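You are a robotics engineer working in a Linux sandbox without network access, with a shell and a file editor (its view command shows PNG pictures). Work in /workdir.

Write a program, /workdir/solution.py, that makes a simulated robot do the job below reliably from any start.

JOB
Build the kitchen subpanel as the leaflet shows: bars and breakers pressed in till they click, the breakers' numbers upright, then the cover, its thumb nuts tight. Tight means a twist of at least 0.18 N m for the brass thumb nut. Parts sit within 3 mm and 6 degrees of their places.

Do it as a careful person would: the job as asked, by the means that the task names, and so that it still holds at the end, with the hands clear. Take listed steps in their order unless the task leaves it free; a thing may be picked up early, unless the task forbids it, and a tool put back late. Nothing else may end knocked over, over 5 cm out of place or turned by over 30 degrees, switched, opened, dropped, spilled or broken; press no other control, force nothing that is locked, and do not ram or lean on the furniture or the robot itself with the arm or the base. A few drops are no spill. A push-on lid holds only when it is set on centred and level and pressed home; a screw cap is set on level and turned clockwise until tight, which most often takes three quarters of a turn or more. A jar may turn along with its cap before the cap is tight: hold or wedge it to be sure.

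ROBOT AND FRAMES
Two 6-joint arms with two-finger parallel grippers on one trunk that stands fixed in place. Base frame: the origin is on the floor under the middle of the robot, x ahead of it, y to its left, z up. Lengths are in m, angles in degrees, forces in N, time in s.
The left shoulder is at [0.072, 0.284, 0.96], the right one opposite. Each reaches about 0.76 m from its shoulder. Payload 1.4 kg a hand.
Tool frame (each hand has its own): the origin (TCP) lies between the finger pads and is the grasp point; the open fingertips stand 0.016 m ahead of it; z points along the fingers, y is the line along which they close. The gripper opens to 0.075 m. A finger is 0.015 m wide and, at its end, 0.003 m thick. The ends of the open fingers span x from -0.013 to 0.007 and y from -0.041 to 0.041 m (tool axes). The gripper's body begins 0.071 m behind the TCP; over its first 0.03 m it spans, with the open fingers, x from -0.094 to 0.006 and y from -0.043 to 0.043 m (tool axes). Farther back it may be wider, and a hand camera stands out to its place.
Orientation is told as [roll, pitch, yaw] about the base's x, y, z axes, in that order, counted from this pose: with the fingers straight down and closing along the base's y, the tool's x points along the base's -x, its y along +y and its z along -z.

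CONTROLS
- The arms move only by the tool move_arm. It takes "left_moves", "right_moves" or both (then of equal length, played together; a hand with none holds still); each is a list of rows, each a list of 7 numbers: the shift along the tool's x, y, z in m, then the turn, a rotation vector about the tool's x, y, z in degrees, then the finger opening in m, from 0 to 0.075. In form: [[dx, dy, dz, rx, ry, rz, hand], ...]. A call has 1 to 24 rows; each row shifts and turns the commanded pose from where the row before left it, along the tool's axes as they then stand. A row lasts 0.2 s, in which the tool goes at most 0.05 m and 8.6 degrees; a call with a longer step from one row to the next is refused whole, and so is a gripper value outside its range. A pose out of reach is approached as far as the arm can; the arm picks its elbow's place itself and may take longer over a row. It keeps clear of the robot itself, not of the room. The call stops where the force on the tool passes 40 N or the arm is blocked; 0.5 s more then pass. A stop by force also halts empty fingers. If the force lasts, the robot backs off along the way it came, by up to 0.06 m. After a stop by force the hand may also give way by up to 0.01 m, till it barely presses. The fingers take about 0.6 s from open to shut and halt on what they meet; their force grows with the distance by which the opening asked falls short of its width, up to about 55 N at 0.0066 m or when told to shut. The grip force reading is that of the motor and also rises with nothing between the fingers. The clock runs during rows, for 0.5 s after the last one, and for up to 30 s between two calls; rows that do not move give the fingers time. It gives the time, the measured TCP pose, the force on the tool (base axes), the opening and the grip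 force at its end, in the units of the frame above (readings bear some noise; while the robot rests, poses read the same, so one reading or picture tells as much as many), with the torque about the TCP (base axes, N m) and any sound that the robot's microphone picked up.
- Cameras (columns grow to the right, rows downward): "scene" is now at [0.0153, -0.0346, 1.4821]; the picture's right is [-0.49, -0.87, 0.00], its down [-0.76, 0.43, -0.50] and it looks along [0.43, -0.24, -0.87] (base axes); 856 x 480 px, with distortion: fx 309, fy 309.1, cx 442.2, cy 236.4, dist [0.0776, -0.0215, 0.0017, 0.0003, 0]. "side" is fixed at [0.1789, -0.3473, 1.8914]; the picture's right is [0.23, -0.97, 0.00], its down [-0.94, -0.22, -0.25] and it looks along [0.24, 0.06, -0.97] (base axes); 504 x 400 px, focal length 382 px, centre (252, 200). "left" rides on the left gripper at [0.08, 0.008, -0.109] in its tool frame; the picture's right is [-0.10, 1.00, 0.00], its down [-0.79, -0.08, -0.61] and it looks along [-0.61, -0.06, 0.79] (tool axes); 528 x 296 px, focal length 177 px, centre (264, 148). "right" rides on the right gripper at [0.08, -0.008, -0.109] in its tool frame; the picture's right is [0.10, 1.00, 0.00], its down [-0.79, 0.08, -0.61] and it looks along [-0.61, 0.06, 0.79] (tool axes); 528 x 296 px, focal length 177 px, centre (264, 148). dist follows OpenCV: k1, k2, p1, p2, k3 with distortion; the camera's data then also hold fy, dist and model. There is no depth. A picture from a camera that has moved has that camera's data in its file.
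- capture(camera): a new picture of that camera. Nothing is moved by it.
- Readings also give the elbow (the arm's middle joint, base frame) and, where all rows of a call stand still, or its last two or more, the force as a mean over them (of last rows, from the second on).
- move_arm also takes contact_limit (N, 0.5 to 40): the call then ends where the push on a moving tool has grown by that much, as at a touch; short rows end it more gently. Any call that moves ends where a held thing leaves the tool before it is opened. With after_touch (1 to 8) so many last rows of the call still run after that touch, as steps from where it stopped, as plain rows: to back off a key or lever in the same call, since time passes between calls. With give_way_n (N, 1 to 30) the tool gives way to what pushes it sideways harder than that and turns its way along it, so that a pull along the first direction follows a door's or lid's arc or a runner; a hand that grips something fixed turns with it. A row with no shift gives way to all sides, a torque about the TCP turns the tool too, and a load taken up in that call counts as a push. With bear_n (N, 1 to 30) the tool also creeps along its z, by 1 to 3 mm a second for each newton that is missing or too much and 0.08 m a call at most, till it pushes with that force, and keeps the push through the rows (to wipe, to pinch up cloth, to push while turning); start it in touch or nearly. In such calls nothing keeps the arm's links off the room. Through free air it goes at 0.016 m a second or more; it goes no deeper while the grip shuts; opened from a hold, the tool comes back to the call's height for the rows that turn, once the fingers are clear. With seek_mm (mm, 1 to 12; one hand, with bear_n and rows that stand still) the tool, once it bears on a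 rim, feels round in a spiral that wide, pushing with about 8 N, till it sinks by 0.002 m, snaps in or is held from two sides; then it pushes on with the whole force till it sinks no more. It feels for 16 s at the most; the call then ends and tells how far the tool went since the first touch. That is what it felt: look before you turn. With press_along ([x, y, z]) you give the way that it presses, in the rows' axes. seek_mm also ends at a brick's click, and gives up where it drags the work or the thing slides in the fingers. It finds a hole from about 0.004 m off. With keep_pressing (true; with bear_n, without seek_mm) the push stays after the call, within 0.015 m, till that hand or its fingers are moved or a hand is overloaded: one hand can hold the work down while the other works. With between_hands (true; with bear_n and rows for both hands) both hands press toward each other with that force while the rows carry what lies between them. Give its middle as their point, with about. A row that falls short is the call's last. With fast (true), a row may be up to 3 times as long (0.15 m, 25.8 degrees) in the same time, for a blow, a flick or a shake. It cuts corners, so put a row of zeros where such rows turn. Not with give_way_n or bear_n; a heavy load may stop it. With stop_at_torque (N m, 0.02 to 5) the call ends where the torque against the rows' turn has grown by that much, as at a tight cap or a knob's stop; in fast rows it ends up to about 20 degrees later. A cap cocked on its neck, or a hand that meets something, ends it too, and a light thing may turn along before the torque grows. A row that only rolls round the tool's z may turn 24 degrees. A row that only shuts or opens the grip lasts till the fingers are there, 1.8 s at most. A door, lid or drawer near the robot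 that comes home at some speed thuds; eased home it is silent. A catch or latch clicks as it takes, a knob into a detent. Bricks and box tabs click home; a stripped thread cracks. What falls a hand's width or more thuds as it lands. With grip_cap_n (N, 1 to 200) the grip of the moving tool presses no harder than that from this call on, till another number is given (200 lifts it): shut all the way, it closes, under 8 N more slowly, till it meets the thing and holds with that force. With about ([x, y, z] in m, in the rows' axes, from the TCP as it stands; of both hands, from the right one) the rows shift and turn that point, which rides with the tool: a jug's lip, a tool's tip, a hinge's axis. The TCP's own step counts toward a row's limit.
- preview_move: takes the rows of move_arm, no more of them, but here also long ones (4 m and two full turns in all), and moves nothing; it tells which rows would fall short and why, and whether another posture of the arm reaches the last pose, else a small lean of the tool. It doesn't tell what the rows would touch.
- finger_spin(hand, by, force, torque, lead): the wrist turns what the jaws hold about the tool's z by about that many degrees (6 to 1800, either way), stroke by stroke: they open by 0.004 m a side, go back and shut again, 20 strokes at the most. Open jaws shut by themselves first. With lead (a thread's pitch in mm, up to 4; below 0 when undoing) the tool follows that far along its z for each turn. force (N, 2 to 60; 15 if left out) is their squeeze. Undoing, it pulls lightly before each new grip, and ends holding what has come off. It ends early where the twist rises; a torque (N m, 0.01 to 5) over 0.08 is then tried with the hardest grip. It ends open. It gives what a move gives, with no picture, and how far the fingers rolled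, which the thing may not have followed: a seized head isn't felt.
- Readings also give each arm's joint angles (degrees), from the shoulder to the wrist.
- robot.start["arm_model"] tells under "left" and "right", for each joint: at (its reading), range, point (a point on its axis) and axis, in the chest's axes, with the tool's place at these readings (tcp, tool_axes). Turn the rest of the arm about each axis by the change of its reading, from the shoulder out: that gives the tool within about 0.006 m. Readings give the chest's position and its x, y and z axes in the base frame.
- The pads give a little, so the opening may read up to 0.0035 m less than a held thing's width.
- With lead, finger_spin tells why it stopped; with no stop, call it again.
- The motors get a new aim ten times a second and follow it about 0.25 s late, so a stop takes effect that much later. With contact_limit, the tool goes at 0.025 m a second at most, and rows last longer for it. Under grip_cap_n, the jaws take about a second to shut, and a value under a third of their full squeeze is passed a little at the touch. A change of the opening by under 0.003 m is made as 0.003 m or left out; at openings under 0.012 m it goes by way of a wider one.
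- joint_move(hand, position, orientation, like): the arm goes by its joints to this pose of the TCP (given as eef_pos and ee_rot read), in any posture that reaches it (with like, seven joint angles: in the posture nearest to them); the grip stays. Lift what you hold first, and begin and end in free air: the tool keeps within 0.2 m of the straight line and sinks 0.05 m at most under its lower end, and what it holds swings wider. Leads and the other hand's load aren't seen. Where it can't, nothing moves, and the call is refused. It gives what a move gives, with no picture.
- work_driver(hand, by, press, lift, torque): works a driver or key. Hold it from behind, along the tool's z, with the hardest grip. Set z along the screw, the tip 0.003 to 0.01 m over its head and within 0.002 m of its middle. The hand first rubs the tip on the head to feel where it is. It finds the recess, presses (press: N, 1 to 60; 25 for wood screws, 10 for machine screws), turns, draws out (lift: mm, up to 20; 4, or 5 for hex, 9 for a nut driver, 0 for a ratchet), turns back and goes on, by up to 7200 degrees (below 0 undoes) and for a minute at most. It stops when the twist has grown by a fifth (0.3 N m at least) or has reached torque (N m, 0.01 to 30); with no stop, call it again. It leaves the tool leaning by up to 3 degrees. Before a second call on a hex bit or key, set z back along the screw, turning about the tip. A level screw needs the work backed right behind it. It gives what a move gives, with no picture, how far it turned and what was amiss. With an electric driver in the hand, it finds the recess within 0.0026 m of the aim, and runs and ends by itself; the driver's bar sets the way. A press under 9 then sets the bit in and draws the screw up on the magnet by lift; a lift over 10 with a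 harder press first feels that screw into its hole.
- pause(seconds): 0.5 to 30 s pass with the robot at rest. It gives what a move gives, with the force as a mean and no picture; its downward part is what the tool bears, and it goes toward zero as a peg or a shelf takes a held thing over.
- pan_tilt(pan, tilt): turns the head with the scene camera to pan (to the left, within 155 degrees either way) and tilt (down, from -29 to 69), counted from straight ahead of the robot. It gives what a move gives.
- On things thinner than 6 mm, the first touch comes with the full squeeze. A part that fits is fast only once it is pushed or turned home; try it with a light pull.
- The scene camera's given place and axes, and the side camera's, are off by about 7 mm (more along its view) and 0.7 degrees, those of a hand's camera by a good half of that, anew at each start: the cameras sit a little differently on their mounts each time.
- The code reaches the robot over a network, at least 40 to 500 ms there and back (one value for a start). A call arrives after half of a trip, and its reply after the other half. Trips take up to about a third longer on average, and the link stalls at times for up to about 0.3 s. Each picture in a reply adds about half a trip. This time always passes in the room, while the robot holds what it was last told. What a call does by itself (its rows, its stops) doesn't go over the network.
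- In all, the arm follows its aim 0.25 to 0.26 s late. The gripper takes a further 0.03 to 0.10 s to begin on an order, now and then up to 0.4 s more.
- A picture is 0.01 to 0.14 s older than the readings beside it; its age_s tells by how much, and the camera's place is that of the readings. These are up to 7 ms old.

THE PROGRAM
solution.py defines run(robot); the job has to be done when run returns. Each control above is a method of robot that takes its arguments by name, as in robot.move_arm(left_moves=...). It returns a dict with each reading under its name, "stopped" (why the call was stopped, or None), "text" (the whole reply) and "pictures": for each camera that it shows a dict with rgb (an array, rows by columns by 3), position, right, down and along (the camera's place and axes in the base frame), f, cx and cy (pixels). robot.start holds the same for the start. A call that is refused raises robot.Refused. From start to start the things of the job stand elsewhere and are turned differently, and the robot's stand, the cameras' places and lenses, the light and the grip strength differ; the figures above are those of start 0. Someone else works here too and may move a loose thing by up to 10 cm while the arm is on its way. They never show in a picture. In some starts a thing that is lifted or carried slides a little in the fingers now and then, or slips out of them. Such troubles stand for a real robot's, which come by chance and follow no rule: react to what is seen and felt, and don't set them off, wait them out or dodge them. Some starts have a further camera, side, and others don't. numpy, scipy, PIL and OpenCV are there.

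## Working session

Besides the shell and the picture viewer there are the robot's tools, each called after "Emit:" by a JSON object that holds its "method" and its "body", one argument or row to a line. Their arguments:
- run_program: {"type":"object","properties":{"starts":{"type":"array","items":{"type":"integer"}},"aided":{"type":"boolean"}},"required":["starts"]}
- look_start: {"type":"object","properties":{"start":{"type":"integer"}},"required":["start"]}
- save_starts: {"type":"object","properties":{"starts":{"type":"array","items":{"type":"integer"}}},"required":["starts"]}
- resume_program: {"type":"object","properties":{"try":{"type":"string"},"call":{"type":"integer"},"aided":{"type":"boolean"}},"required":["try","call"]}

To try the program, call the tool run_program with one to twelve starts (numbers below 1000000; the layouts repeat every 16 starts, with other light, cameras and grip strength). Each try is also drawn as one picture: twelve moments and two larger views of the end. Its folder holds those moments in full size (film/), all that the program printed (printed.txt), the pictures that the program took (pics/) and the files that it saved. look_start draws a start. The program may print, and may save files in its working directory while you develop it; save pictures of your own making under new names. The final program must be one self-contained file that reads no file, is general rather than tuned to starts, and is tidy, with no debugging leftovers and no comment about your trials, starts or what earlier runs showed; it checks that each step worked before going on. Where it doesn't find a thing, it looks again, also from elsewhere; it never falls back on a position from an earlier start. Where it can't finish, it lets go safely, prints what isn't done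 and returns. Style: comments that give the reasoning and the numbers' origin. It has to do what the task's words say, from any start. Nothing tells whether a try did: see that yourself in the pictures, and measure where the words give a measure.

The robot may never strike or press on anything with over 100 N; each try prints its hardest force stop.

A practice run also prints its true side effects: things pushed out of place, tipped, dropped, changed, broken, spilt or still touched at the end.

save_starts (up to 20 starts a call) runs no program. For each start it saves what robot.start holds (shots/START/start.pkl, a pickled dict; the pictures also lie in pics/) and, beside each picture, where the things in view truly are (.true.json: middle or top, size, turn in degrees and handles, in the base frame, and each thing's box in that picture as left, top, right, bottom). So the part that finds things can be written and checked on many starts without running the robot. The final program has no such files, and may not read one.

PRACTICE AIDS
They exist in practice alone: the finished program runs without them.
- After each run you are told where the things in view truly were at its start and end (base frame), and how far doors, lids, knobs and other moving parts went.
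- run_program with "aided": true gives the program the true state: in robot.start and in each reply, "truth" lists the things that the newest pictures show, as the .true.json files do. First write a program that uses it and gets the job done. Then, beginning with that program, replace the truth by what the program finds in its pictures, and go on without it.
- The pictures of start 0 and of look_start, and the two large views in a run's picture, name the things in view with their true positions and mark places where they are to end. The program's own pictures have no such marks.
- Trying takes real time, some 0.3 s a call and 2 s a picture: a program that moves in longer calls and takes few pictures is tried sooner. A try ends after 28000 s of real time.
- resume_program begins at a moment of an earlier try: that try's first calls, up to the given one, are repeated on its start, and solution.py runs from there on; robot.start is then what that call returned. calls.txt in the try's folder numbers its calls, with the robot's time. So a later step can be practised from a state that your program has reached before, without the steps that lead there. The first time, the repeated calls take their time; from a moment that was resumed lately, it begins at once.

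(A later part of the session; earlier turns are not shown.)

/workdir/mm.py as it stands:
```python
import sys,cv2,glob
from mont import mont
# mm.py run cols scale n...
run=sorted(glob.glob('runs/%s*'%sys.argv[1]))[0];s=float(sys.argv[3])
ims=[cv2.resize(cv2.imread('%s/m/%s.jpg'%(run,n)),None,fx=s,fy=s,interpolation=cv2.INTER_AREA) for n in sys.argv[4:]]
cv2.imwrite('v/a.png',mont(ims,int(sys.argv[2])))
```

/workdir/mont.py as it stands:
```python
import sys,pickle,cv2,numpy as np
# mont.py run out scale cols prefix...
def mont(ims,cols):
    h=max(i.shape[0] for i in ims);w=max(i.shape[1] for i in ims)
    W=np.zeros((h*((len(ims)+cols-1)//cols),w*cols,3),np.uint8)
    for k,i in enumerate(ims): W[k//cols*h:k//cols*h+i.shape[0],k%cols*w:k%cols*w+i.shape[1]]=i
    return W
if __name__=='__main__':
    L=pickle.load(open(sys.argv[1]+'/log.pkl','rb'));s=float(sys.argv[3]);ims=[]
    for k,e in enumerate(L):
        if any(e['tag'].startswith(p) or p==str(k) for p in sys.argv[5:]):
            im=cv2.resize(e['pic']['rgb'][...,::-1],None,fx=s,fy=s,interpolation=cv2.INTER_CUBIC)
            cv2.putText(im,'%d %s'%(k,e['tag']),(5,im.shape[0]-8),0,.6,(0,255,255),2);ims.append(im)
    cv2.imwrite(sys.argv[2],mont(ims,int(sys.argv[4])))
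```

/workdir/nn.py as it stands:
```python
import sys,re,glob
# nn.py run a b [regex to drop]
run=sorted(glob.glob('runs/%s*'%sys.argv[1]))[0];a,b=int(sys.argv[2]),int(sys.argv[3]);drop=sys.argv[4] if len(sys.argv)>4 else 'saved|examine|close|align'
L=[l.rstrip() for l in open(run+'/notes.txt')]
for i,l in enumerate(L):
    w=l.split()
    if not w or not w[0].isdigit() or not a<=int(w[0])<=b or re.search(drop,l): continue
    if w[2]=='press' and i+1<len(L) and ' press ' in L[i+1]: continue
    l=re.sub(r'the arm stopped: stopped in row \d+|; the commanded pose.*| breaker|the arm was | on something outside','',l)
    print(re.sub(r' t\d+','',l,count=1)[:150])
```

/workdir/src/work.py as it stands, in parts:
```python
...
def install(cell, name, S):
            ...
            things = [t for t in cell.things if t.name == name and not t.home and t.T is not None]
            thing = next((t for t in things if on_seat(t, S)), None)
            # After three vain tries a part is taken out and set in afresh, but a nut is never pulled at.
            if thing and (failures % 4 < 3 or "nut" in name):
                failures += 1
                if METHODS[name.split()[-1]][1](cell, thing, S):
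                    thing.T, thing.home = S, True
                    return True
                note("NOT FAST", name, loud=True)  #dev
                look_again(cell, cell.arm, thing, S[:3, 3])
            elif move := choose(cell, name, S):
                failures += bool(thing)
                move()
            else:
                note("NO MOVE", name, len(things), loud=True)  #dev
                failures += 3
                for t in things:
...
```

Emit:
{"method": "run_program", "body": {
  "starts": [16,17,18,19,20,21,22,23],
  "aided": true
}}

```text
start 16: the program ran to its end; ended at 2692 s after 1169 calls; force stops 0; side effects: none; picture: runs/038_start16/film.png
truly, at the start (base frame, m): grey subpanel cover middle [0.526, 0.125, 0.74], turned 6.0 degrees; red breaker middle [0.5, -0.372, 0.764], turned 105.0 degrees; blue breaker middle [0.447, -0.464, 0.764], turned -73.0 degrees; white breaker middle [0.373, -0.651, 0.742], turned -12.0 degrees; wide green breaker middle [0.569, -0.47, 0.755], turned 85.0 degrees; red breaker middle [0.338, -0.259, 0.742], turned 161.0 degrees; red breaker middle [0.46, -0.553, 0.764], turned -22.0 degrees; blue breaker middle [0.377, -0.571, 0.764], turned -86.0 degrees; white breaker middle [0.697, -0.538, 0.742], turned -59.0 degrees; blue breaker middle [0.58, -0.593, 0.742], turned 129.0 degrees; short neutral bar middle [0.549, -0.029, 0.737], turned 3.0 degrees; short neutral bar middle [0.423, -0.206, 0.742], turned -86.0 degrees; long brass ground bar middle [0.358, -0.111, 0.737], turned -171.0 degrees; brass thumb nut middle [0.416, -0.062, 0.738], turned -89.0 degrees; brass thumb nut middle [0.362, -0.027, 0.738], turned 17.0 degrees; brass thumb nut middle [0.693,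 -0.303, 0.738], turned -153.0 degrees
truly, at the end (base frame, m): grey subpanel cover middle [0.526, 0.125, 0.74], turned 6.0 degrees; red breaker middle [0.55, -0.213, 0.779], turned -90.0 degrees; blue breaker middle [0.55, -0.111, 0.778], turned -90.0 degrees; white breaker middle [0.55, -0.137, 0.779], turned -90.0 degrees; wide green breaker middle [0.55, -0.175, 0.779], turned -90.0 degrees; red breaker middle [0.55, -0.238, 0.779], turned -91.0 degrees; red breaker middle [0.55, -0.085, 0.778], turned -90.0 degrees; blue breaker middle [0.55, -0.263, 0.779], turned -91.0 degrees; white breaker middle [0.55, -0.289, 0.779], turned -91.0 degrees; blue breaker middle [0.55, -0.315, 0.779], turned -89.0 degrees; short neutral bar middle [0.549, -0.029, 0.737], turned 3.0 degrees; short neutral bar middle [0.371, -0.508, 0.737], turned 61.0 degrees; long brass ground bar middle [0.618, -0.2, 0.766], turned -90.0 degrees; brass thumb nut middle [0.416, -0.062, 0.738], turned -89.0 degrees; brass thumb nut middle [0.362, -0.027, 0.738], turned 17.0 degrees; brass thumb nut middle [0.693, -0.303, 0.738], turned -153.0 degrees
152 t338 SETBACK neutral bar the grasp doesn't suit the place
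154 t342 SETBACK neutral bar the grasp doesn't suit the place
156 t345 SETBACK neutral bar the grasp doesn't suit the place
158 t347 SETBACK neutral bar the grasp doesn't suit the place
160 t350 SETBACK neutral bar the grasp doesn't suit the place
162 t353 SETBACK neutral bar the grasp doesn't suit the place
164 t356 SETBACK neutral bar the grasp doesn't suit the place
166 t358 SETBACK neutral bar the grasp doesn't suit the place
168 t361 SETBACK neutral bar the grasp doesn't suit the place
170 t364 SETBACK neutral bar the grasp doesn't suit the place
172 t367 SETBACK neutral bar the grasp doesn't suit the place
174 t369 SETBACK neutral bar the grasp doesn't suit the place
176 t372 SETBACK neutral bar the grasp doesn't suit the place
178 t374 SETBACK neutral bar the grasp doesn't suit the place
180 t376 SETBACK neutral bar the grasp doesn't suit the place
182 t378 SETBACK neutral bar the grasp doesn't suit the place
184 t380 SETBACK neutral bar the grasp doesn't suit the place
186 t382 SETBACK neutral bar the grasp doesn't suit the place
188 t385 SETBACK neutral bar the grasp doesn't suit the place
190 t387 SETBACK neutral bar the grasp doesn't suit the place
192 t389 SETBACK neutral bar the grasp doesn't suit the place
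194 t391 SETBACK neutral bar the grasp doesn't suit the place
196 t394 SETBACK neutral bar the grasp doesn't suit the place
198 t396 SETBACK neutral bar the grasp doesn't suit the place
200 t398 SETBACK neutral bar the grasp doesn't suit the place
202 t400 SETBACK neutral bar the grasp doesn't suit the place
204 t402 SETBACK neutral bar the grasp doesn't suit the place
206 t404 SETBACK neutral bar the grasp doesn't suit the place
208 t407 SETBACK neutral bar the grasp doesn't suit the place
210 t409 SETBACK neutral bar the grasp doesn't suit the place
210 t409 1 neutral bar FAILED
479 t1402 2 neutral bar FAILED
1169 t2692 end 2

start 17: the program ran to its end; ended at 4311 s after 3072 calls; force stops 2, the hardest at 40 N; side effects: green breaker on the floor; picture: runs/038_start17/film.png
truly, at the start (base frame, m): grey subpanel cover middle [0.517, 0.306, 0.74], turned 0.0 degrees; red breaker middle [0.501, -0.222, 0.742], turned 66.0 degrees; blue breaker middle [0.47, -0.399, 0.742], turned -66.0 degrees; white breaker middle [0.616, -0.375, 0.742], turned 147.0 degrees; wide green breaker middle [0.716, -0.079, 0.755], turned -20.0 degrees; red breaker middle [0.321, -0.164, 0.742], turned -18.0 degrees; red breaker middle [0.391, -0.27, 0.742], turned 93.0 degrees; blue breaker middle [0.38, -0.335, 0.764], turned -88.0 degrees; white breaker middle [0.355, -0.399, 0.742], turned -54.0 degrees; blue breaker middle [0.669, -0.238, 0.742], turned -77.0 degrees; short neutral bar middle [0.351, 0.073, 0.737], turned -62.0 degrees; short neutral bar middle [0.425, -0.002, 0.737], turned 92.0 degrees; long brass ground bar middle [0.416, 0.106, 0.737], turned 82.0 degrees; brass thumb nut middle [0.32, 0.188, 0.738], turned -46.0 degrees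; brass thumb nut middle [0.379, -0.026, 0.738], turned 85.0 degrees; brass thumb nut middle [0.418, -0.167, 0.738], turned -94.0 degrees
truly, at the end (base frame, m): grey subpanel cover middle [0.517, 0.306, 0.74], turned 0.0 degrees; red breaker middle [0.198, 0.014, 0.058], turned 81.0 degrees; blue breaker middle [0.47, -0.399, 0.742], turned -66.0 degrees; white breaker middle [0.616, -0.375, 0.742], turned 147.0 degrees; wide green breaker middle [0.511, 0.219, 0.025], turned -154.0 degrees; red breaker middle [0.592, -0.213, 0.764], turned -69.0 degrees; red breaker middle [0.55, 0.114, 0.779], turned -90.0 degrees; blue breaker middle [0.38, -0.335, 0.764], turned -88.0 degrees; white breaker middle [0.355, -0.399, 0.742], turned -54.0 degrees; blue breaker middle [0.674, -0.286, 0.742], turned -81.0 degrees; short neutral bar middle [0.482, 0.058, 0.766], turned 90.0 degrees; short neutral bar middle [0.482, -0.058, 0.766], turned 89.0 degrees; long brass ground bar middle [0.594, 0.012, 0.759], turned -90.0 degrees; brass thumb nut middle [0.32, 0.188, 0.738], turned -46.0 degrees; brass thumb nut middle [0.379, -0.026, 0.738], turned 85.0 degrees; brass thumb nut middle [0.418, -0.167, 0.738], turned -94.0 degrees

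1179 t1823 SETBACK green breaker no clear way for the arm
1181 t1825 SETBACK green breaker no clear way for the arm
1183 t1827 SETBACK green breaker no clear way for the arm
1183 t1827 3 green breaker FAILED
1230 t1911 SETBACK red breaker no clear way for the arm
1499 t2387 SETBACK red breaker the breaker doesn't find its place
1567 t2470 SETBACK red breaker the breaker doesn't find its place
1640 t2575 SETBACK red breaker the breaker doesn't find its place
1679 t2636 SETBACK red breaker stopped in row 1 (left hand): the held thing left the tool; the commanded pose is now the measured one
1790 t2778 SETBACK red breaker the breaker doesn't find its place
1832 t2834 SETBACK red breaker the breaker doesn't find its place
1875 t2898 SETBACK red breaker stopped in row 2 (right hand): the held thing left the tool; the commanded pose is now the measured one
1940 t2981 SETBACK red breaker the breaker doesn't find its place
2002 t3052 SETBACK red breaker the breaker doesn't find its place
2050 t3108 SETBACK red breaker the breaker doesn't find its place
2101 t3168 SETBACK red breaker the breaker doesn't find its place
2146 t3221 SETBACK red breaker the breaker doesn't find its place
2195 t3280 SETBACK red breaker the breaker doesn't find its place
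2247 t3339 SETBACK red breaker the breaker doesn't find its place
2297 t3398 SETBACK red breaker the breaker doesn't find its place
2342 t3450 SETBACK red breaker the breaker doesn't find its place
2389 t3506 SETBACK red breaker the breaker doesn't find its place
2441 t3566 SETBACK red breaker the breaker doesn't find its place
2488 t3621 SETBACK red breaker the breaker doesn't find its place
2540 t3682 SETBACK red breaker the breaker doesn't find its place
2606 t3756 SETBACK red breaker the breaker doesn't find its place
2627 t3783 SETBACK red breaker stopped in row 3 (right hand): the held thing left the tool; the commanded pose is now the measured one
2679 t3852 SETBACK red breaker the breaker doesn't find its place
2727 t3909 SETBACK red breaker the breaker doesn't find its place
2778 t3968 SETBACK red breaker the breaker doesn't find its place
2827 t4026 SETBACK red breaker the breaker doesn't find its place
2884 t4092 SETBACK red breaker the breaker doesn't find its place
2943 t4158 SETBACK red breaker the breaker doesn't find its place
3002 t4225 SETBACK red breaker the breaker doesn't find its place
3060 t4292 SETBACK red breaker the breaker doesn't find its place
3060 t4292 5 red breaker FAILED
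3072 t4310 end 3

start 18: the program ran to its end; ended at 3634 s after 2603 calls; force stops 0; side effects: neutral bar on the floor; picture: runs/038_start18/film.png
truly, at the start (base frame, m): grey subpanel cover middle [0.529, 0.315, 0.74], turned 11.0 degrees; red breaker middle [0.688, -0.309, 0.742], turned 147.0 degrees; blue breaker middle [0.639, -0.459, 0.742], turned -14.0 degrees; white breaker middle [0.475, -0.263, 0.742], turned -18.0 degrees; wide green breaker middle [0.509, -0.374, 0.755], turned -156.0 degrees; red breaker middle [0.403, -0.205, 0.742], turned -18.0 degrees; red breaker middle [0.664, -0.192, 0.742], turned 117.0 degrees; blue breaker middle [0.574, -0.239, 0.742], turned -176.0 degrees; white breaker middle [0.347, -0.299, 0.742], turned -69.0 degrees; blue breaker middle [0.394, -0.469, 0.742], turned 84.0 degrees; short neutral bar middle [0.423, 0.13, 0.742], turned -95.0 degrees; short neutral bar middle [0.4, 0.034, 0.742], turned -55.0 degrees; long brass ground bar middle [0.403, -0.091, 0.742], turned -93.0 degrees; brass thumb nut middle [0.36, 0.139, 0.738], turned 156.0 degrees; brass thumb nut middle [0.351, -0.052, 0.738], turned -157.0 degrees; brass thumb nut middle [0.331, 0.082, 0.738], turned 110.0 degrees
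truly, at the end (base frame, m): grey subpanel cover middle [0.529, 0.315, 0.74], turned 11.0 degrees; red breaker middle [0.55, -0.038, 0.779], turned -89.0 degrees; blue breaker middle [0.55, 0.063, 0.778], turned -90.0 degrees; white breaker middle [0.394, 0.062, 0.764], turned -59.0 degrees; wide green breaker middle [0.55, 0.025, 0.779], turned -90.0 degrees; red breaker middle [0.55, 0.114, 0.779], turned -89.0 degrees; red breaker middle [0.55, -0.013, 0.779], turned -90.0 degrees; blue breaker middle [0.55, -0.115, 0.779], turned -90.0 degrees; white breaker middle [0.393, -0.006, 0.764], turned -91.0 degrees; blue breaker middle [0.55, -0.064, 0.779], turned -89.0 degrees; short neutral bar middle [0.482, -0.058, 0.766], turned -90.0 degrees; short neutral bar middle [0.224, 0.236, 0.007], turned -57.0 degrees; long brass ground bar middle [0.618, 0.0, 0.767], turned -90.0 degrees; brass thumb nut middle [0.36, 0.139, 0.738], turned 156.0 degrees; brass thumb nut middle [0.351, -0.052, 0.738], turned -157.0 degrees; brass thumb nut middle [0.331, 0.082, 0.738], turned 110.0 degrees
K neutral bar the grasp doesn't suit the place
289 t507 SETBACK neutral bar the grasp doesn't suit the place
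291 t509 SETBACK neutral bar the grasp doesn't suit the place
293 t511 SETBACK neutral bar the grasp doesn't suit the place
295 t512 SETBACK neutral bar the grasp doesn't suit the place
297 t514 SETBACK neutral bar the grasp doesn't suit the place
299 t516 SETBACK neutral bar the grasp doesn't suit the place
301 t518 SETBACK neutral bar the grasp doesn't suit the place
303 t520 SETBACK neutral bar the grasp doesn't suit the place
305 t522 SETBACK neutral bar the grasp doesn't suit the place
305 t522 1 neutral bar FAILED
364 t612 SETBACK neutral bar no clear way for the arm
1111 t1785 SETBACK blue breaker the breaker doesn't find its place
1270 t2000 NOT FAST white breaker
1373 t2138 SETBACK white breaker the breaker doesn't get between its neighbours
1439 t2213 SETBACK white breaker the breaker doesn't get between its neighbours
1482 t2274 SETBACK white breaker the fingers missed
1495 t2289 SETBACK white breaker the fingers missed
1557 t2371 NOT FAST white breaker
1620 t2458 SETBACK white breaker the breaker doesn't get between its neighbours
1694 t2546 SETBACK white breaker the breaker doesn't get between its neighbours
1756 t2622 SETBACK white breaker the breaker doesn't get between its neighbours
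1802 t2680 SETBACK white breaker the breaker doesn't get between its neighbours
1879 t2770 SETBACK white breaker the breaker doesn't get between its neighbours
1949 t2867 SETBACK white breaker the breaker doesn't get between its neighbours
1996 t2923 SETBACK white breaker the breaker doesn't get between its neighbours
2068 t3008 SETBACK white breaker the breaker doesn't get between its neighbours
2129 t3081 SETBACK white breaker the breaker doesn't get between its neighbours
2188 t3148 SETBACK white breaker the breaker doesn't get between its neighbours
2255 t3222 SETBACK white breaker the breaker doesn't get between its neighbours
2302 t3280 SETBACK white breaker the breaker doesn't get between its neighbours
2372 t3361 SETBACK white breaker the breaker doesn't get between its neighbours
2423 t3420 SETBACK white breaker the breaker doesn't get between its neighbours
2483 t3489 SETBACK white breaker the breaker doesn't get between its neighbours
2537 t3552 SETBACK white breaker the breaker doesn't get between its neighbours
2590 t3616 SETBACK white breaker the breaker doesn't get between its neighbours
2590 t3616 10 white breaker FAILED
2603 t3634 end 3

start 19: the program ran to its end; ended at 2802 s after 1739 calls; force stops 2, the hardest at 44 N; side effects: none; picture: runs/038_start19/film.png
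truly, at the start (base frame, m): grey subpanel cover middle [0.455, 0.233, 0.74], turned 178.0 degrees; red breaker middle [0.576, -0.412, 0.764], turned -93.0 degrees; blue breaker middle [0.622, -0.527, 0.742], turned 156.0 degrees; white breaker middle [0.363, -0.487, 0.742], turned 93.0 degrees; wide green breaker middle [0.575, -0.33, 0.755], turned 82.0 degrees; red breaker middle [0.35, -0.355, 0.742], turned 126.0 degrees; red breaker middle [0.685, -0.408, 0.742], turned -18.0 degrees; blue breaker middle [0.439, -0.473, 0.742], turned -177.0 degrees; white breaker middle [0.465, -0.359, 0.742], turned -41.0 degrees; blue breaker middle [0.497, -0.531, 0.742], turned -87.0 degrees; short neutral bar middle [0.735, -0.094, 0.737], turned 103.0 degrees; short neutral bar middle [0.381, 0.004, 0.737], turned 43.0 degrees; long brass ground bar middle [0.383, -0.25, 0.737], turned 26.0 degrees; brass thumb nut middle [0.567, 0.094, 0.738], turned -10.0 degrees; brass thumb nut middle [0.423, 0.096, 0.738], turned -92.0 degrees; brass thumb nut middle [0.395, -0.169, 0.738], turned 64.0 degrees
truly, at the end (base frame, m): grey subpanel cover middle [0.455, 0.233, 0.74], turned 178.0 degrees; red breaker middle [0.55, 0.014, 0.779], turned -90.0 degrees; blue breaker middle [0.55, -0.214, 0.779], turned -90.0 degrees; white breaker middle [0.55, -0.189, 0.779], turned -89.0 degrees; wide green breaker middle [0.55, -0.075, 0.779], turned -90.0 degrees; red breaker middle [0.55, -0.113, 0.779], turned -90.0 degrees; red breaker middle [0.55, -0.138, 0.779], turned -89.0 degrees; blue breaker middle [0.55, -0.011, 0.778], turned -89.0 degrees; white breaker middle [0.55, -0.037, 0.779], turned -90.0 degrees; blue breaker middle [0.55, -0.163, 0.779], turned -90.0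 degrees; short neutral bar middle [0.735, -0.094, 0.737], turned 103.0 degrees; short neutral bar middle [0.482, -0.042, 0.766], turned 90.0 degrees; long brass ground bar middle [0.6, -0.103, 0.762], turned 90.0 degrees; brass thumb nut middle [0.567, 0.094, 0.738], turned -10.0 degrees; brass thumb nut middle [0.423, 0.096, 0.738], turned -92.0 degrees; brass thumb nut middle [0.395, -0.169, 0.738], turned 64.0 degrees
112 t214 NOT FAST ground bar
149 t301 NO MOVE ground bar 1
206 t459 NO MOVE ground bar 1
244 t547 NO MOVE ground bar 1
263 t596 0 ground bar FAILED
294 t655 SETBACK neutral bar the grasp doesn't suit the place
317 t690 SETBACK neutral bar the grasp doesn't suit the place
418 t895 NO MOVE neutral bar 1
456 t993 NO MOVE neutral bar 1
475 t1043 NO MOVE neutral bar 1
513 t1135 2 neutral bar FAILED
673 t1374 SETBACK red breaker the fingers missed
689 t1398 SETBACK red breaker stopped in row 9 (right hand): the force on the tool passed its limit at 44 N (the readings are from after the stop) (hand on the robot's body); the commanded pose is now the measured one
861 t1640 SETBACK blue breaker the fingers missed
877 t1662 SETBACK blue breaker the fingers missed
887 t1676 SETBACK blue breaker stopped in row 2 (right hand): the force on the tool passed its limit at 40 N (the readings are from after the stop); the commanded pose is now the measured one
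900 t1692 SETBACK blue breaker the fingers missed
916 t1715 SETBACK blue breaker the fingers missed
933 t1740 SETBACK blue breaker the fingers missed
1068 t1931 SETBACK blue breaker stopped in row 4 (right hand): the held thing left the tool; the commanded pose is now the measured one
1150 t2045 SETBACK blue breaker stopped in row 5 (right hand): the held thing left the tool; the commanded pose is now the measured one
1201 t2109 SETBACK blue breaker the breaker doesn't find its place
1377 t2348 NOT FAST white breaker
1448 t2449 SETBACK white breaker the breaker doesn't get between its neighbours
1511 t2521 SETBACK white breaker the breaker doesn't get between its neighbours
1585 t2606 SETBACK white breaker the breaker doesn't get between its neighbours
1739 t2802 end 2

start 20: the program ran to its end; ended at 1335 s after 901 calls; force stops 1, the hardest at 40 N; side effects: neutral bar on the floor; green breaker is still touched; picture: runs/038_start20/film.png
truly, at the start (base frame, m): grey subpanel cover middle [0.575, 0.229, 0.74], turned 4.0 degrees; red breaker middle [0.367, -0.461, 0.742], turned -160.0 degrees; blue breaker middle [0.498, -0.347, 0.742], turned 163.0 degrees; white breaker middle [0.474, -0.269, 0.764], turned -87.0 degrees; wide green breaker middle [0.708, -0.257, 0.755], turned 78.0 degrees; red breaker middle [0.565, -0.455, 0.742], turned 6.0 degrees; red breaker middle [0.449, -0.464, 0.742], turned 5.0 degrees; blue breaker middle [0.584, -0.254, 0.742], turned 20.0 degrees; white breaker middle [0.367, -0.34, 0.742], turned -155.0 degrees; blue breaker middle [0.631, -0.366, 0.764], turned -84.0 degrees; short neutral bar middle [0.422, 0.063, 0.742], turned -98.0 degrees; short neutral bar middle [0.414, -0.047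, 0.737], turned 44.0 degrees; long brass ground bar middle [0.411, -0.177, 0.737], turned 127.0 degrees; brass thumb nut middle [0.349, 0.047, 0.738], turned -163.0 degrees; brass thumb nut middle [0.346, -0.007, 0.738], turned 164.0 degrees; brass thumb nut middle [0.345, -0.093, 0.738], turned -44.0 degrees
truly, at the end (base frame, m): grey subpanel cover middle [0.575, 0.229, 0.74], turned 4.0 degrees; red breaker middle [0.367, -0.461, 0.742], turned -160.0 degrees; blue breaker middle [0.498, -0.347, 0.742], turned 163.0 degrees; white breaker middle [0.474, -0.269, 0.764], turned -87.0 degrees; wide green breaker middle [0.162, -0.471, 1.001], turned -155.0 degrees; red breaker middle [0.565, -0.455, 0.742], turned 6.0 degrees; red breaker middle [0.449, -0.464, 0.742], turned 5.0 degrees; blue breaker middle [0.582, -0.254, 0.742], turned 17.0 degrees; white breaker middle [0.367, -0.34, 0.742], turned -155.0 degrees; blue breaker middle [0.631, -0.366, 0.764], turned -84.0 degrees; short neutral bar middle [0.482, 0.008, 0.766], turned -89.0 degrees; short neutral bar middle [0.081, -0.307, 0.007], turned -60.0 degrees; long brass ground bar middle [0.581, -0.049, 0.758], turned -90.0 degrees; brass thumb nut middle [0.349, 0.047, 0.738], turned -163.0 degrees; brass thumb nut middle [0.346, -0.007, 0.738], turned 164.0 degrees; brass thumb nut middle [0.345, -0.093, 0.738], turned -44.0 degrees
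 clear way for the arm
392 t678 SETBACK neutral bar no clear way for the arm
394 t680 SETBACK neutral bar no clear way for the arm
396 t682 SETBACK neutral bar no clear way for the arm
398 t685 SETBACK neutral bar no clear way for the arm
400 t687 SETBACK neutral bar no clear way for the arm
402 t689 SETBACK neutral bar no clear way for the arm
404 t691 SETBACK neutral bar no clear way for the arm
406 t694 SETBACK neutral bar no clear way for the arm
408 t696 SETBACK neutral bar no clear way for the arm
410 t698 SETBACK neutral bar no clear way for the arm
412 t700 SETBACK neutral bar no clear way for the arm
414 t702 SETBACK neutral bar no clear way for the arm
416 t705 SETBACK neutral bar no clear way for the arm
418 t707 SETBACK neutral bar no clear way for the arm
418 t707 2 neutral bar FAILED
437 t736 SETBACK green breaker no clear way for the arm
439 t738 SETBACK green breaker no clear way for the arm
549 t883 SETBACK green breaker the breaker doesn't find its place
635 t989 SETBACK green breaker the breaker doesn't find its place
704 t1080 SETBACK green breaker the breaker doesn't find its place
780 t1177 SETBACK green breaker the breaker doesn't find its place
849 t1268 SETBACK green breaker the breaker doesn't find its place
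851 t1271 SETBACK green breaker no clear way for the arm
853 t1274 SETBACK green breaker no clear way for the arm
855 t1277 SETBACK green breaker no clear way for the arm
857 t1279 SETBACK green breaker no clear way for the arm
859 t1282 SETBACK green breaker no clear way for the arm
861 t1285 SETBACK green breaker no clear way for the arm
863 t1287 SETBACK green breaker no clear way for the arm
865 t1290 SETBACK green breaker no clear way for the arm
867 t1292 SETBACK green breaker no clear way for the arm
869 t1294 SETBACK green breaker no clear way for the arm
871 t1296 SETBACK green breaker no clear way for the arm
873 t1299 SETBACK green breaker no clear way for the arm
875 t1301 SETBACK green breaker no clear way for the arm
877 t1304 SETBACK green breaker no clear way for the arm
879 t1306 SETBACK green breaker no clear way for the arm
881 t1308 SETBACK green breaker no clear way for the arm
883 t1310 SETBACK green breaker no clear way for the arm
885 t1313 SETBACK green breaker no clear way for the arm
887 t1315 SETBACK green breaker no clear way for the arm
889 t1317 SETBACK green breaker no clear way for the arm
891 t1320 SETBACK green breaker no clear way for the arm
891 t1320 3 green breaker FAILED
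901 t1334 end 3

start 21: the program ran to its end; ended at 3433 s after 2497 calls; force stops 1, the hardest at 46 N; side effects: none; picture: runs/038_start21/film.png
truly, at the start (base frame, m): grey subpanel cover middle [0.566, 0.296, 0.74], turned -13.0 degrees; red breaker middle [0.733, -0.074, 0.742], turned 0.0 degrees; blue breaker middle [0.517, -0.42, 0.742], turned -79.0 degrees; white breaker middle [0.72, -0.357, 0.742], turned -124.0 degrees; wide green breaker middle [0.378, -0.209, 0.755], turned 73.0 degrees; red breaker middle [0.432, -0.447, 0.764], turned 12.0 degrees; red breaker middle [0.375, -0.419, 0.742], turned -85.0 degrees; blue breaker middle [0.472, -0.312, 0.742], turned 81.0 degrees; white breaker middle [0.616, -0.304, 0.742], turned -127.0 degrees; blue breaker middle [0.717, -0.204, 0.742], turned 136.0 degrees; short neutral bar middle [0.385, 0.091, 0.742], turned -94.0 degrees; short neutral bar middle [0.423, 0.058, 0.737], turned 91.0 degrees; long brass ground bar middle [0.4, -0.068, 0.742], turned -81.0 degrees; brass thumb nut middle [0.347, 0.059, 0.738], turned -92.0 degrees; brass thumb nut middle [0.551, -0.214, 0.738], turned 80.0 degrees; brass thumb nut middle [0.351, -0.05, 0.738], turned -92.0 degrees
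truly, at the end (base frame, m): grey subpanel cover middle [0.566, 0.296, 0.74], turned -13.0 degrees; red breaker middle [0.73, -0.088, 0.742], turned -5.0 degrees; blue breaker middle [0.55, -0.115, 0.779], turned -91.0 degrees; white breaker middle [0.55, -0.089, 0.779], turned -90.0 degrees; wide green breaker middle [0.55, 0.025, 0.779], turned -90.0 degrees; red breaker middle [0.55, 0.114, 0.779], turned -90.0 degrees; red breaker middle [0.55, -0.013, 0.779], turned -90.0 degrees; blue breaker middle [0.55, -0.064, 0.778], turned -89.0 degrees; white breaker middle [0.391, 0.141, 0.764], turned -30.0 degrees; blue breaker middle [0.356, 0.137, 0.764], turned -31.0 degrees; short neutral bar middle [0.482, 0.058, 0.766], turned -90.0 degrees; short neutral bar middle [0.482, -0.058, 0.766], turned -91.0 degrees; long brass ground bar middle [0.618, 0.0, 0.766], turned -90.0 degrees; brass thumb nut middle [0.347, 0.059, 0.738], turned -92.0 degrees; brass thumb nut middle [0.551, -0.214, 0.738], turned 80.0 degrees; brass thumb nut middle [0.351, -0.05, 0.738], turned -92.0 degrees
the readings are from after the stop); the commanded pose is now the measured one
676 t994 NO MOVE red breaker 1
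695 t1037 NO MOVE red breaker 1
713 t1080 NO MOVE red breaker 1
731 t1124 6 red breaker FAILED
745 t1158 SETBACK blue breaker stopped in row 5 (right hand): the held thing left the tool; the commanded pose is now the measured one
/workdir/src/devlog.py:48: RuntimeWarning: invalid value encountered in arccos
  lean=lambda T:np.degrees(np.arccos(-(T@k.tools[g])[2,2]))
972 t1474 SETBACK blue breaker the breaker doesn't find its place
1165 t1736 NOT FAST white breaker
1247 t1857 SETBACK white breaker the breaker doesn't get between its neighbours
1321 t1940 SETBACK white breaker the breaker doesn't get between its neighbours
1392 t2020 SETBACK white breaker the breaker doesn't get between its neighbours
1479 t2142 SETBACK white breaker the breaker doesn't get between its neighbours
1558 t2252 SETBACK white breaker the breaker doesn't get between its neighbours
1622 t2325 SETBACK white breaker the breaker doesn't get between its neighbours
1677 t2389 SETBACK white breaker the breaker doesn't get between its neighbours
1696 t2413 SETBACK white breaker the fingers lost their hold
1697 t2414 SETBACK white breaker stopped in row 1 (left hand): the held thing left the tool; the commanded pose is now the measured one
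1699 t2416 NO MOVE white breaker 1
1766 t2526 SETBACK white breaker the breaker doesn't get between its neighbours
1825 t2595 SETBACK white breaker the breaker doesn't get between its neighbours
1876 t2654 SETBACK white breaker the breaker doesn't get between its neighbours
1932 t2721 SETBACK white breaker the breaker doesn't get between its neighbours
1979 t2778 SETBACK white breaker the breaker doesn't get between its neighbours
2042 t2852 SETBACK white breaker the breaker doesn't get between its neighbours
2096 t2915 SETBACK white breaker the breaker doesn't get between its neighbours
2120 t2945 SETBACK white breaker the grasp doesn't suit the place
2182 t3012 SETBACK white breaker the breaker doesn't get between its neighbours
2234 t3074 SETBACK white breaker the breaker doesn't get between its neighbours
2283 t3130 SETBACK white breaker the breaker doesn't get between its neighbours
2360 t3229 10 white breaker FAILED
2393 t3276 SETBACK white breaker the fingers missed
2410 t3300 SETBACK white breaker the fingers missed
2426 t3325 SETBACK white breaker the fingers missed
2438 t3338 SETBACK white breaker the fingers missed
2497 t3433 end 2

start 22: the program ran to its end; ended at 3216 s after 1751 calls; force stops 0; side effects: ground bar on the floor; picture: runs/038_start22/film.png
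truly, at the start (base frame, m): grey subpanel cover middle [0.577, 0.307, 0.74], turned 1.0 degrees; red breaker middle [0.708, -0.412, 0.742], turned 43.0 degrees; blue breaker middle [0.585, -0.341, 0.764], turned -94.0 degrees; white breaker middle [0.699, -0.173, 0.742], turned -86.0 degrees; wide green breaker middle [0.582, -0.225, 0.755], turned -179.0 degrees; red breaker middle [0.357, -0.287, 0.742], turned 88.0 degrees; red breaker middle [0.455, -0.31, 0.764], turned -101.0 degrees; blue breaker middle [0.462, -0.225, 0.742], turned -97.0 degrees; white breaker middle [0.473, -0.404, 0.742], turned 65.0 degrees; blue breaker middle [0.729, -0.295, 0.742], turned -174.0 degrees; short neutral bar middle [0.398, 0.106, 0.742], turned -92.0 degrees; short neutral bar middle [0.393, -0.064, 0.737], turned 11.0 degrees; long brass ground bar middle [0.383, -0.16, 0.737], turned -160.0 degrees; brass thumb nut middle [0.386, 0.22, 0.738], turned 86.0 degrees; brass thumb nut middle [0.341, 0.081, 0.738], turned 81.0 degrees; brass thumb nut middle [0.512, -0.169, 0.738], turned -156.0 degrees
truly, at the end (base frame, m): grey subpanel cover middle [0.577, 0.307, 0.74], turned 1.0 degrees; red breaker middle [0.55, -0.038, 0.779], turned -90.0 degrees; blue breaker middle [0.55, 0.089, 0.778], turned -89.0 degrees; white breaker middle [0.55, -0.089, 0.779], turned -90.0 degrees; wide green breaker middle [0.55, 0.025, 0.778], turned -90.0 degrees; red breaker middle [0.55, -0.013, 0.778], turned -90.0 degrees; red breaker middle [0.55, 0.114, 0.779], turned -90.0 degrees; blue breaker middle [0.55, -0.064, 0.779], turned -90.0 degrees; white breaker middle [0.55, 0.063, 0.779], turned -89.0 degrees; blue breaker middle [0.55, -0.115, 0.779], turned -90.0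 degrees; short neutral bar middle [0.482, 0.058, 0.766], turned -90.0 degrees; short neutral bar middle [0.482, -0.058, 0.766], turned -90.0 degrees; long brass ground bar middle [0.213, 0.201, 0.007], turned 115.0 degrees; brass thumb nut middle [0.386, 0.22, 0.738], turned 86.0 degrees; brass thumb nut middle [0.341, 0.081, 0.738], turned 81.0 degrees; brass thumb nut middle [0.512, -0.169, 0.738], turned -156.0 degrees
148 t291 SETBACK ground bar stopped in row 5 (left hand): the arm was blocked (hand on something outside); the commanded pose is now the measured one
313 t660 NO MOVE ground bar 1
371 t809 NO MOVE ground bar 1
456 t1023 NO MOVE ground bar 1
471 t1084 0 ground bar FAILED
968 t1926 NOT FAST blue breaker
1188 t2294 SETBACK white breaker no clear way for the arm
1324 t2492 SETBACK white breaker the breaker doesn't find its place
1400 t2598 SETBACK white breaker the breaker doesn't find its place
1469 t2706 NOT FAST white breaker
1579 t2905 NOT FAST white breaker
1751 t3216 end 1

start 23: the program ran to its end; ended at 3384 s after 1762 calls; force stops 2, the hardest at 47 N; side effects: none; picture: runs/038_start23/film.png
truly, at the start (base frame, m): grey subpanel cover middle [0.472, 0.41, 0.74], turned -2.0 degrees; red breaker middle [0.489, -0.331, 0.764], turned -1.0 degrees; blue breaker middle [0.354, -0.328, 0.742], turned -25.0 degrees; white breaker middle [0.695, -0.29, 0.742], turned -68.0 degrees; wide green breaker middle [0.568, -0.1, 0.764], turned -100.0 degrees; red breaker middle [0.441, -0.33, 0.742], turned 136.0 degrees; red breaker middle [0.478, -0.166, 0.764], turned -83.0 degrees; blue breaker middle [0.427, -0.23, 0.742], turned -94.0 degrees; white breaker middle [0.584, -0.327, 0.742], turned 85.0 degrees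; blue breaker middle [0.687, -0.177, 0.742], turned 79.0 degrees; short neutral bar middle [0.425, 0.093, 0.737], turned -92.0 degrees; short neutral bar middle [0.697, -0.081, 0.737], turned 8.0 degrees; long brass ground bar middle [0.446, -0.092, 0.737], turned 167.0 degrees; brass thumb nut middle [0.343, 0.008, 0.738], turned -58.0 degrees; brass thumb nut middle [0.366, 0.081, 0.738], turned -78.0 degrees; brass thumb nut middle [0.341, -0.173, 0.738], turned 22.0 degrees
truly, at the end (base frame, m): 
147 t286 SETBACK neutral bar the fingers missed
283 t521 NO MOVE neutral bar 2
360 t717 NO MOVE neutral bar 1
411 t860 NO MOVE neutral bar 0
462 t1006 1 neutral bar FAILED
471 t1033 NO MOVE neutral bar 1
522 t1167 NO MOVE neutral bar 0
573 t1322 NO MOVE neutral bar 0
624 t1475 2 neutral bar FAILED
1062 t2200 SETBACK blue breaker stopped in row 7 (right hand): the force on the tool passed its limit at 47 N (the readings are from after the stop); the commanded pose is now the measured one
1136 t2318 NOT FAST blue breaker
1239 t2477 SETBACK blue breaker stopped in row 1 (left hand): the arm was blocked; the commanded pose is now the measured one
1280 t2528 SETBACK blue breaker stopped in row 2 (left hand): the arm was blocked; the commanded pose is now the measured one
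1306 t2564 SETBACK blue breaker stopped in row 3 (left hand): the arm was blocked; the commanded pose is now the measured one
1335 t2604 SETBACK blue breaker stopped in row 2 (left hand): the arm was blocked; the commanded pose is now the measured one
1373 t2653 SETBACK blue breaker stopped in row 5 (left hand): the arm was blocked; the commanded pose is now the measured one
1405 t2695 SETBACK blue breaker stopped in row 2 (left hand): the arm was blocked; the commanded pose is now the measured one
1456 t2759 SETBACK blue breaker stopped in row 2 (left hand): the held thing left the tool; the commanded pose is now the measured one
1457 t2760 SETBACK blue breaker stopped in row 1 (left hand): the held thing left the tool; the commanded pose is now the measured one
1459 t2762 NO MOVE blue breaker 1
1621 t3182 SETBACK blue breaker the fingers missed
1634 t3197 SETBACK blue breaker the fingers missed
1650 t3217 SETBACK blue breaker the grasp doesn't suit the place
1686 t3263 SETBACK blue breaker stopped in row 2 (left hand): the force on the tool passed its limit at 40 N (the readings are from after the stop); the commanded pose is now the measured one
1696 t3275 SETBACK blue breaker the grasp doesn't suit the place
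1706 t3286 SETBACK blue breaker the grasp doesn't suit the place
1716 t3299 SETBACK blue breaker the grasp doesn't suit the place
1761 t3379 8 blue breaker FAILED
1762 t3384 end 3
```

```bash
cd /workdir; sed -i 's/, loud=True)  #dev/)  #dev/' src/work.py; for s in 16 17 18 19 20 21 22 23; do grep saved runs/038_start$s/notes.txt | tail -1; done; python nn.py 038_start17 25 175 | cut -c1-135 | head -60
```

```text
1169 t2692 saved end cpu 914 rss 406
3072 t4310 saved end cpu 588 rss 621
2603 t3634 saved end cpu 468 rss 631
1739 t2802 saved end cpu 445 rss 549
901 t1334 saved end cpu 194 rss 484
2497 t3433 saved end cpu 447 rss 437
1751 t3216 saved end cpu 469 rss 627
1762 t3384 saved end cpu 672 rss 614
38 missing []
38 next green inf inf
38 drag green 0.5 right [728 -99] [-13 7]
48 next ground bar 8.1 0.9
48 plan ground bar S[413 115]-lz20/70-E-rx30/61-U
62 gripped [-0.4 -0.7 1.3 -1.0 1.9 -0.1] w 23.6 of 23.0, open 29 [0 0 20]
63 carry to 0 0.0
65 watch [-3.6 -4.4 16.1 -0.9 0.3 -1.2] held 0.73 [1.0 -0.2 0.3 -0.2 0.8 0.2]  453 0.50 T[-1.2 1.2 2.1]
70 down [-1.8 1.0 -1.7 -0.5 -1.0 0.1] [-1.7 1.3 -2.5 -0.4 -1.0 -0.0] [-0.3 0.8 -1.7 -1.0 -1.7 0.3]
72 next ground bar 3.9 0.0
72 plan ground bar E[378 -194]-rx30/61-U
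81 gripped [-0.3 0.8 1.9 -0.3 0.4 -0.2] w 13.3 of 14.0, open 34 [0 0 24]
82 carry to 7 1.4
84 watch [0.2 -4.8 9.9 -2.0 -0.0 -0.2] held 0.00 [0.0 0.0 0.0 0.0 0.0 -0.0]  11 0.66 T[0.4 -3.6 0.4]
86 watch [0.7 0.4 -0.3 -0.2 -0.2 0.1] held 0.00 [0.0 0.0 0.0 -0.0 0.0 -0.0]  0 0.00 T[0.2 -4.3 -0.4]
90 down [0.7 3.2 3.9 1.0 -0.6 0.7] [-1.5 5.1 2.3 1.8 0.5 0.8] [-1.7 7.8 3.9 2.8 -0.1 1.5]
91 watch [-1.7 7.8 3.9 2.8 -0.1 1.5] held 0.00 [0.0 0.0 0.0 -0.0 -0.0 -0.0]  0 0.00 T[2.2 -5.2 0.5]
97 watch [1.2 0.2 6.6 0.4 -0.3 0.1] held 0.00 [-0.0 0.0 -0.0 -0.0 -0.0 0.0]  0 0.00 T[0.6 -4.0 -0.3]
99 watch [0.1 0.0 -0.4 0.7 -0.6 -0.1] held 0.00 [0.0 0.0 0.0 -0.0 0.0 0.0]  0 0.00 T[0.8 -3.8 -0.3]
104 down [2.0 2.2 5.9 1.4 -1.2 0.2] [0.8 1.9 2.6 1.2 -0.5 0.1] [0.2 3.1 4.8 1.7 -0.6 0.4]
105 watch [0.2 3.1 4.8 1.7 -0.6 0.4] held 0.00 [0.0 0.0 0.0 -0.0 0.0 -0.0]  0 0.00 T[0.4 -3.8 -0.5]
111 watch [2.2 0.1 5.1 -0.6 -0.6 -0.2] held 0.00 [0.0 0.0 -0.0 0.0 -0.0 0.0]  0 0.00 T[0.7 -4.1 -0.7]
116 watch [2.1 0.4 6.0 -0.7 -0.7 -0.0] held 0.00 [0.0 0.0 0.0 0.0 0.0 -0.0]  0 0.00 T[-0.2 -4.4 -0.6]
121 watch [-0.3 -0.1 1.5 -0.7 -0.0 -0.3] held 0.00 [0.0 -0.0 0.0 -0.0 0.0 0.0]  0 0.00 T[0.1 -3.9 -1.2]
126 down [1.2 1.8 4.0 -0.0 -0.2 -0.4] [0.1 3.3 2.5 0.5 0.7 -0.5] [0.2 5.6 4.3 1.3 0.4 -0.1]
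127 watch [0.2 5.6 4.3 1.3 0.4 -0.1] held 0.00 [0.0 0.0 -0.0 0.0 0.0 -0.0]  0 0.00 T[0.3 -4.3 -0.0]
128 SETBACK ground bar the bar doesn't find its pocket
130 carry to 0 0.0
132 watch [19.9 10.7 25.3 0.5 -6.5 -0.1] held 0.66 [4.5 -0.1 -3.3 0.1 -4.9 0.0] slid 1009 0.60 T[-1.0 2.5 3.6]
137 down [-1.4 -3.5 -0.8 -0.1 0.4 0.2] [-1.5 -1.7 -4.2 0.3 0.5 0.1] [-1.6 -2.0 -3.8 0.3 0.6 0.1]
139 next ground bar 3.9 0.0
139 plan ground bar E[376 -196]-rx30/61-U
147 gripped [0.7 1.7 3.0 -0.5 0.5 -0.3] w 13.6 of 14.0, open 34 [0 0 24]
148 carry to 6 1.4
150 watch [-0.8 -2.5 13.2 -1.2 -0.2 -0.4] held 0.00 [0.0 0.0 0.0 -0.0 0.0 0.0]  0 0.00 T[1.4 -3.8 -0.9]
155 watch [-2.5 -0.1 -3.1 -0.2 0.2 0.0] held 0.00 [0.0 0.0 0.0 0.0 0.0 0.0]  0 0.00 T[1.3 -3.9 -1.6]
159 watch [-0.3 0.2 -2.3 -0.0 -0.1 -0.1] held 0.00 [0.0 0.0 0.0 -0.0 -0.0 0.0]  0 0.00 T[1.1 -4.1 -1.4]
163 down [2.8 3.0 5.4 0.9 -1.2 0.2] [1.5 3.9 4.0 1.3 -0.2 0.0] [1.1 4.7 6.0 1.6 -0.1 0.1]
164 watch [1.1 4.7 6.0 1.6 -0.1 0.1] held 0.00 [0.0 0.0 0.0 -0.0 0.0 -0.0]  0 0.00 T[1.4 -4.4 -1.7]
170 watch [-0.0 -0.9 0.0 -0.0 0.0 -0.4] held 0.00 [0.0 0.0 0.0 0.0 0.0 -0.0]  0 0.00 T[0.8 -4.1 -2.7]
174 down [2.4 -0.5 7.6 0.2 -0.9 -0.5] [2.3 -0.5 6.2 0.1 -0.6 -0.6] [3.0 0.1 7.9 0.4 -0.9 -0.5]
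175 watch [3.0 0.1 7.9 0.4 -0.9 -0.5] held 0.00 [0.0 0.0 0.0 -0.0 0.0 -0.0]  0 0.00 T[0.7 -4.1 -1.6]
```

```bash
cd /workdir; python mm.py 038_start17 2 0.6 84 86 91 164; for s in 16 18 19 20 21 22 23; do grep "plan ground" runs/038_start$s/notes.txt | cut -d' ' -f1,6- | head -4| tr '\n' ' '; grep -m3 "carry to" runs/038_start$s/notes.txt | cut -d' ' -f5- | tr '\n' ' '; echo; done
```

```text
42 S[354 -108]-lz20/70-E-rx60/34-U 61 E[375 -199]-rx60/34-U 0 0.0 8 1.9 0 0.0 
39 U[408 -84]-rx40/41-U 120 U[619 1]-rx59/30-E-rx40/51-U 7 1.7 1 0.0 0 0.0 
52 S[379 -259]-rz20/70-E-rx60/36-U 70 E[351 -107]-rx60/34-U 139 S[530 350]-lz1/0-S-rz30/60-E-rx60/34-U 187 U[512 324]-lx27/50-U-rx20/25-U 0 0.0 9 2.6 0 0.0 
51 S[406 -182]-rz30/60-E-rx40/50-U 70 E[352 143]-rx40/50-U 142 U[574 -52]-rx48/41-U 179 S[537 397]-lx49/0-U-rx50/50-U 0 0.0 5 0.6 0 0.0 
36 U[406 -60]-lx40/41-U 6 1.1 0 0.0 0 0.0 
76 S[376 -159]-rz50/40-E-lx30/60-U 93 E[347 175]-lx30/60-U 162 E[350 174]-lx0/0-E-lx30/60-U 203 S[553 462]-lz61/20-E-lx30/60-U 0 0.0 0 0.2 5 0.7 
54 S[459 -90]-lz70/20-E-lx60/34-U 75 E[384 230]-lx60/36-U 0 0.0 10 3.0 0 0.0 
```

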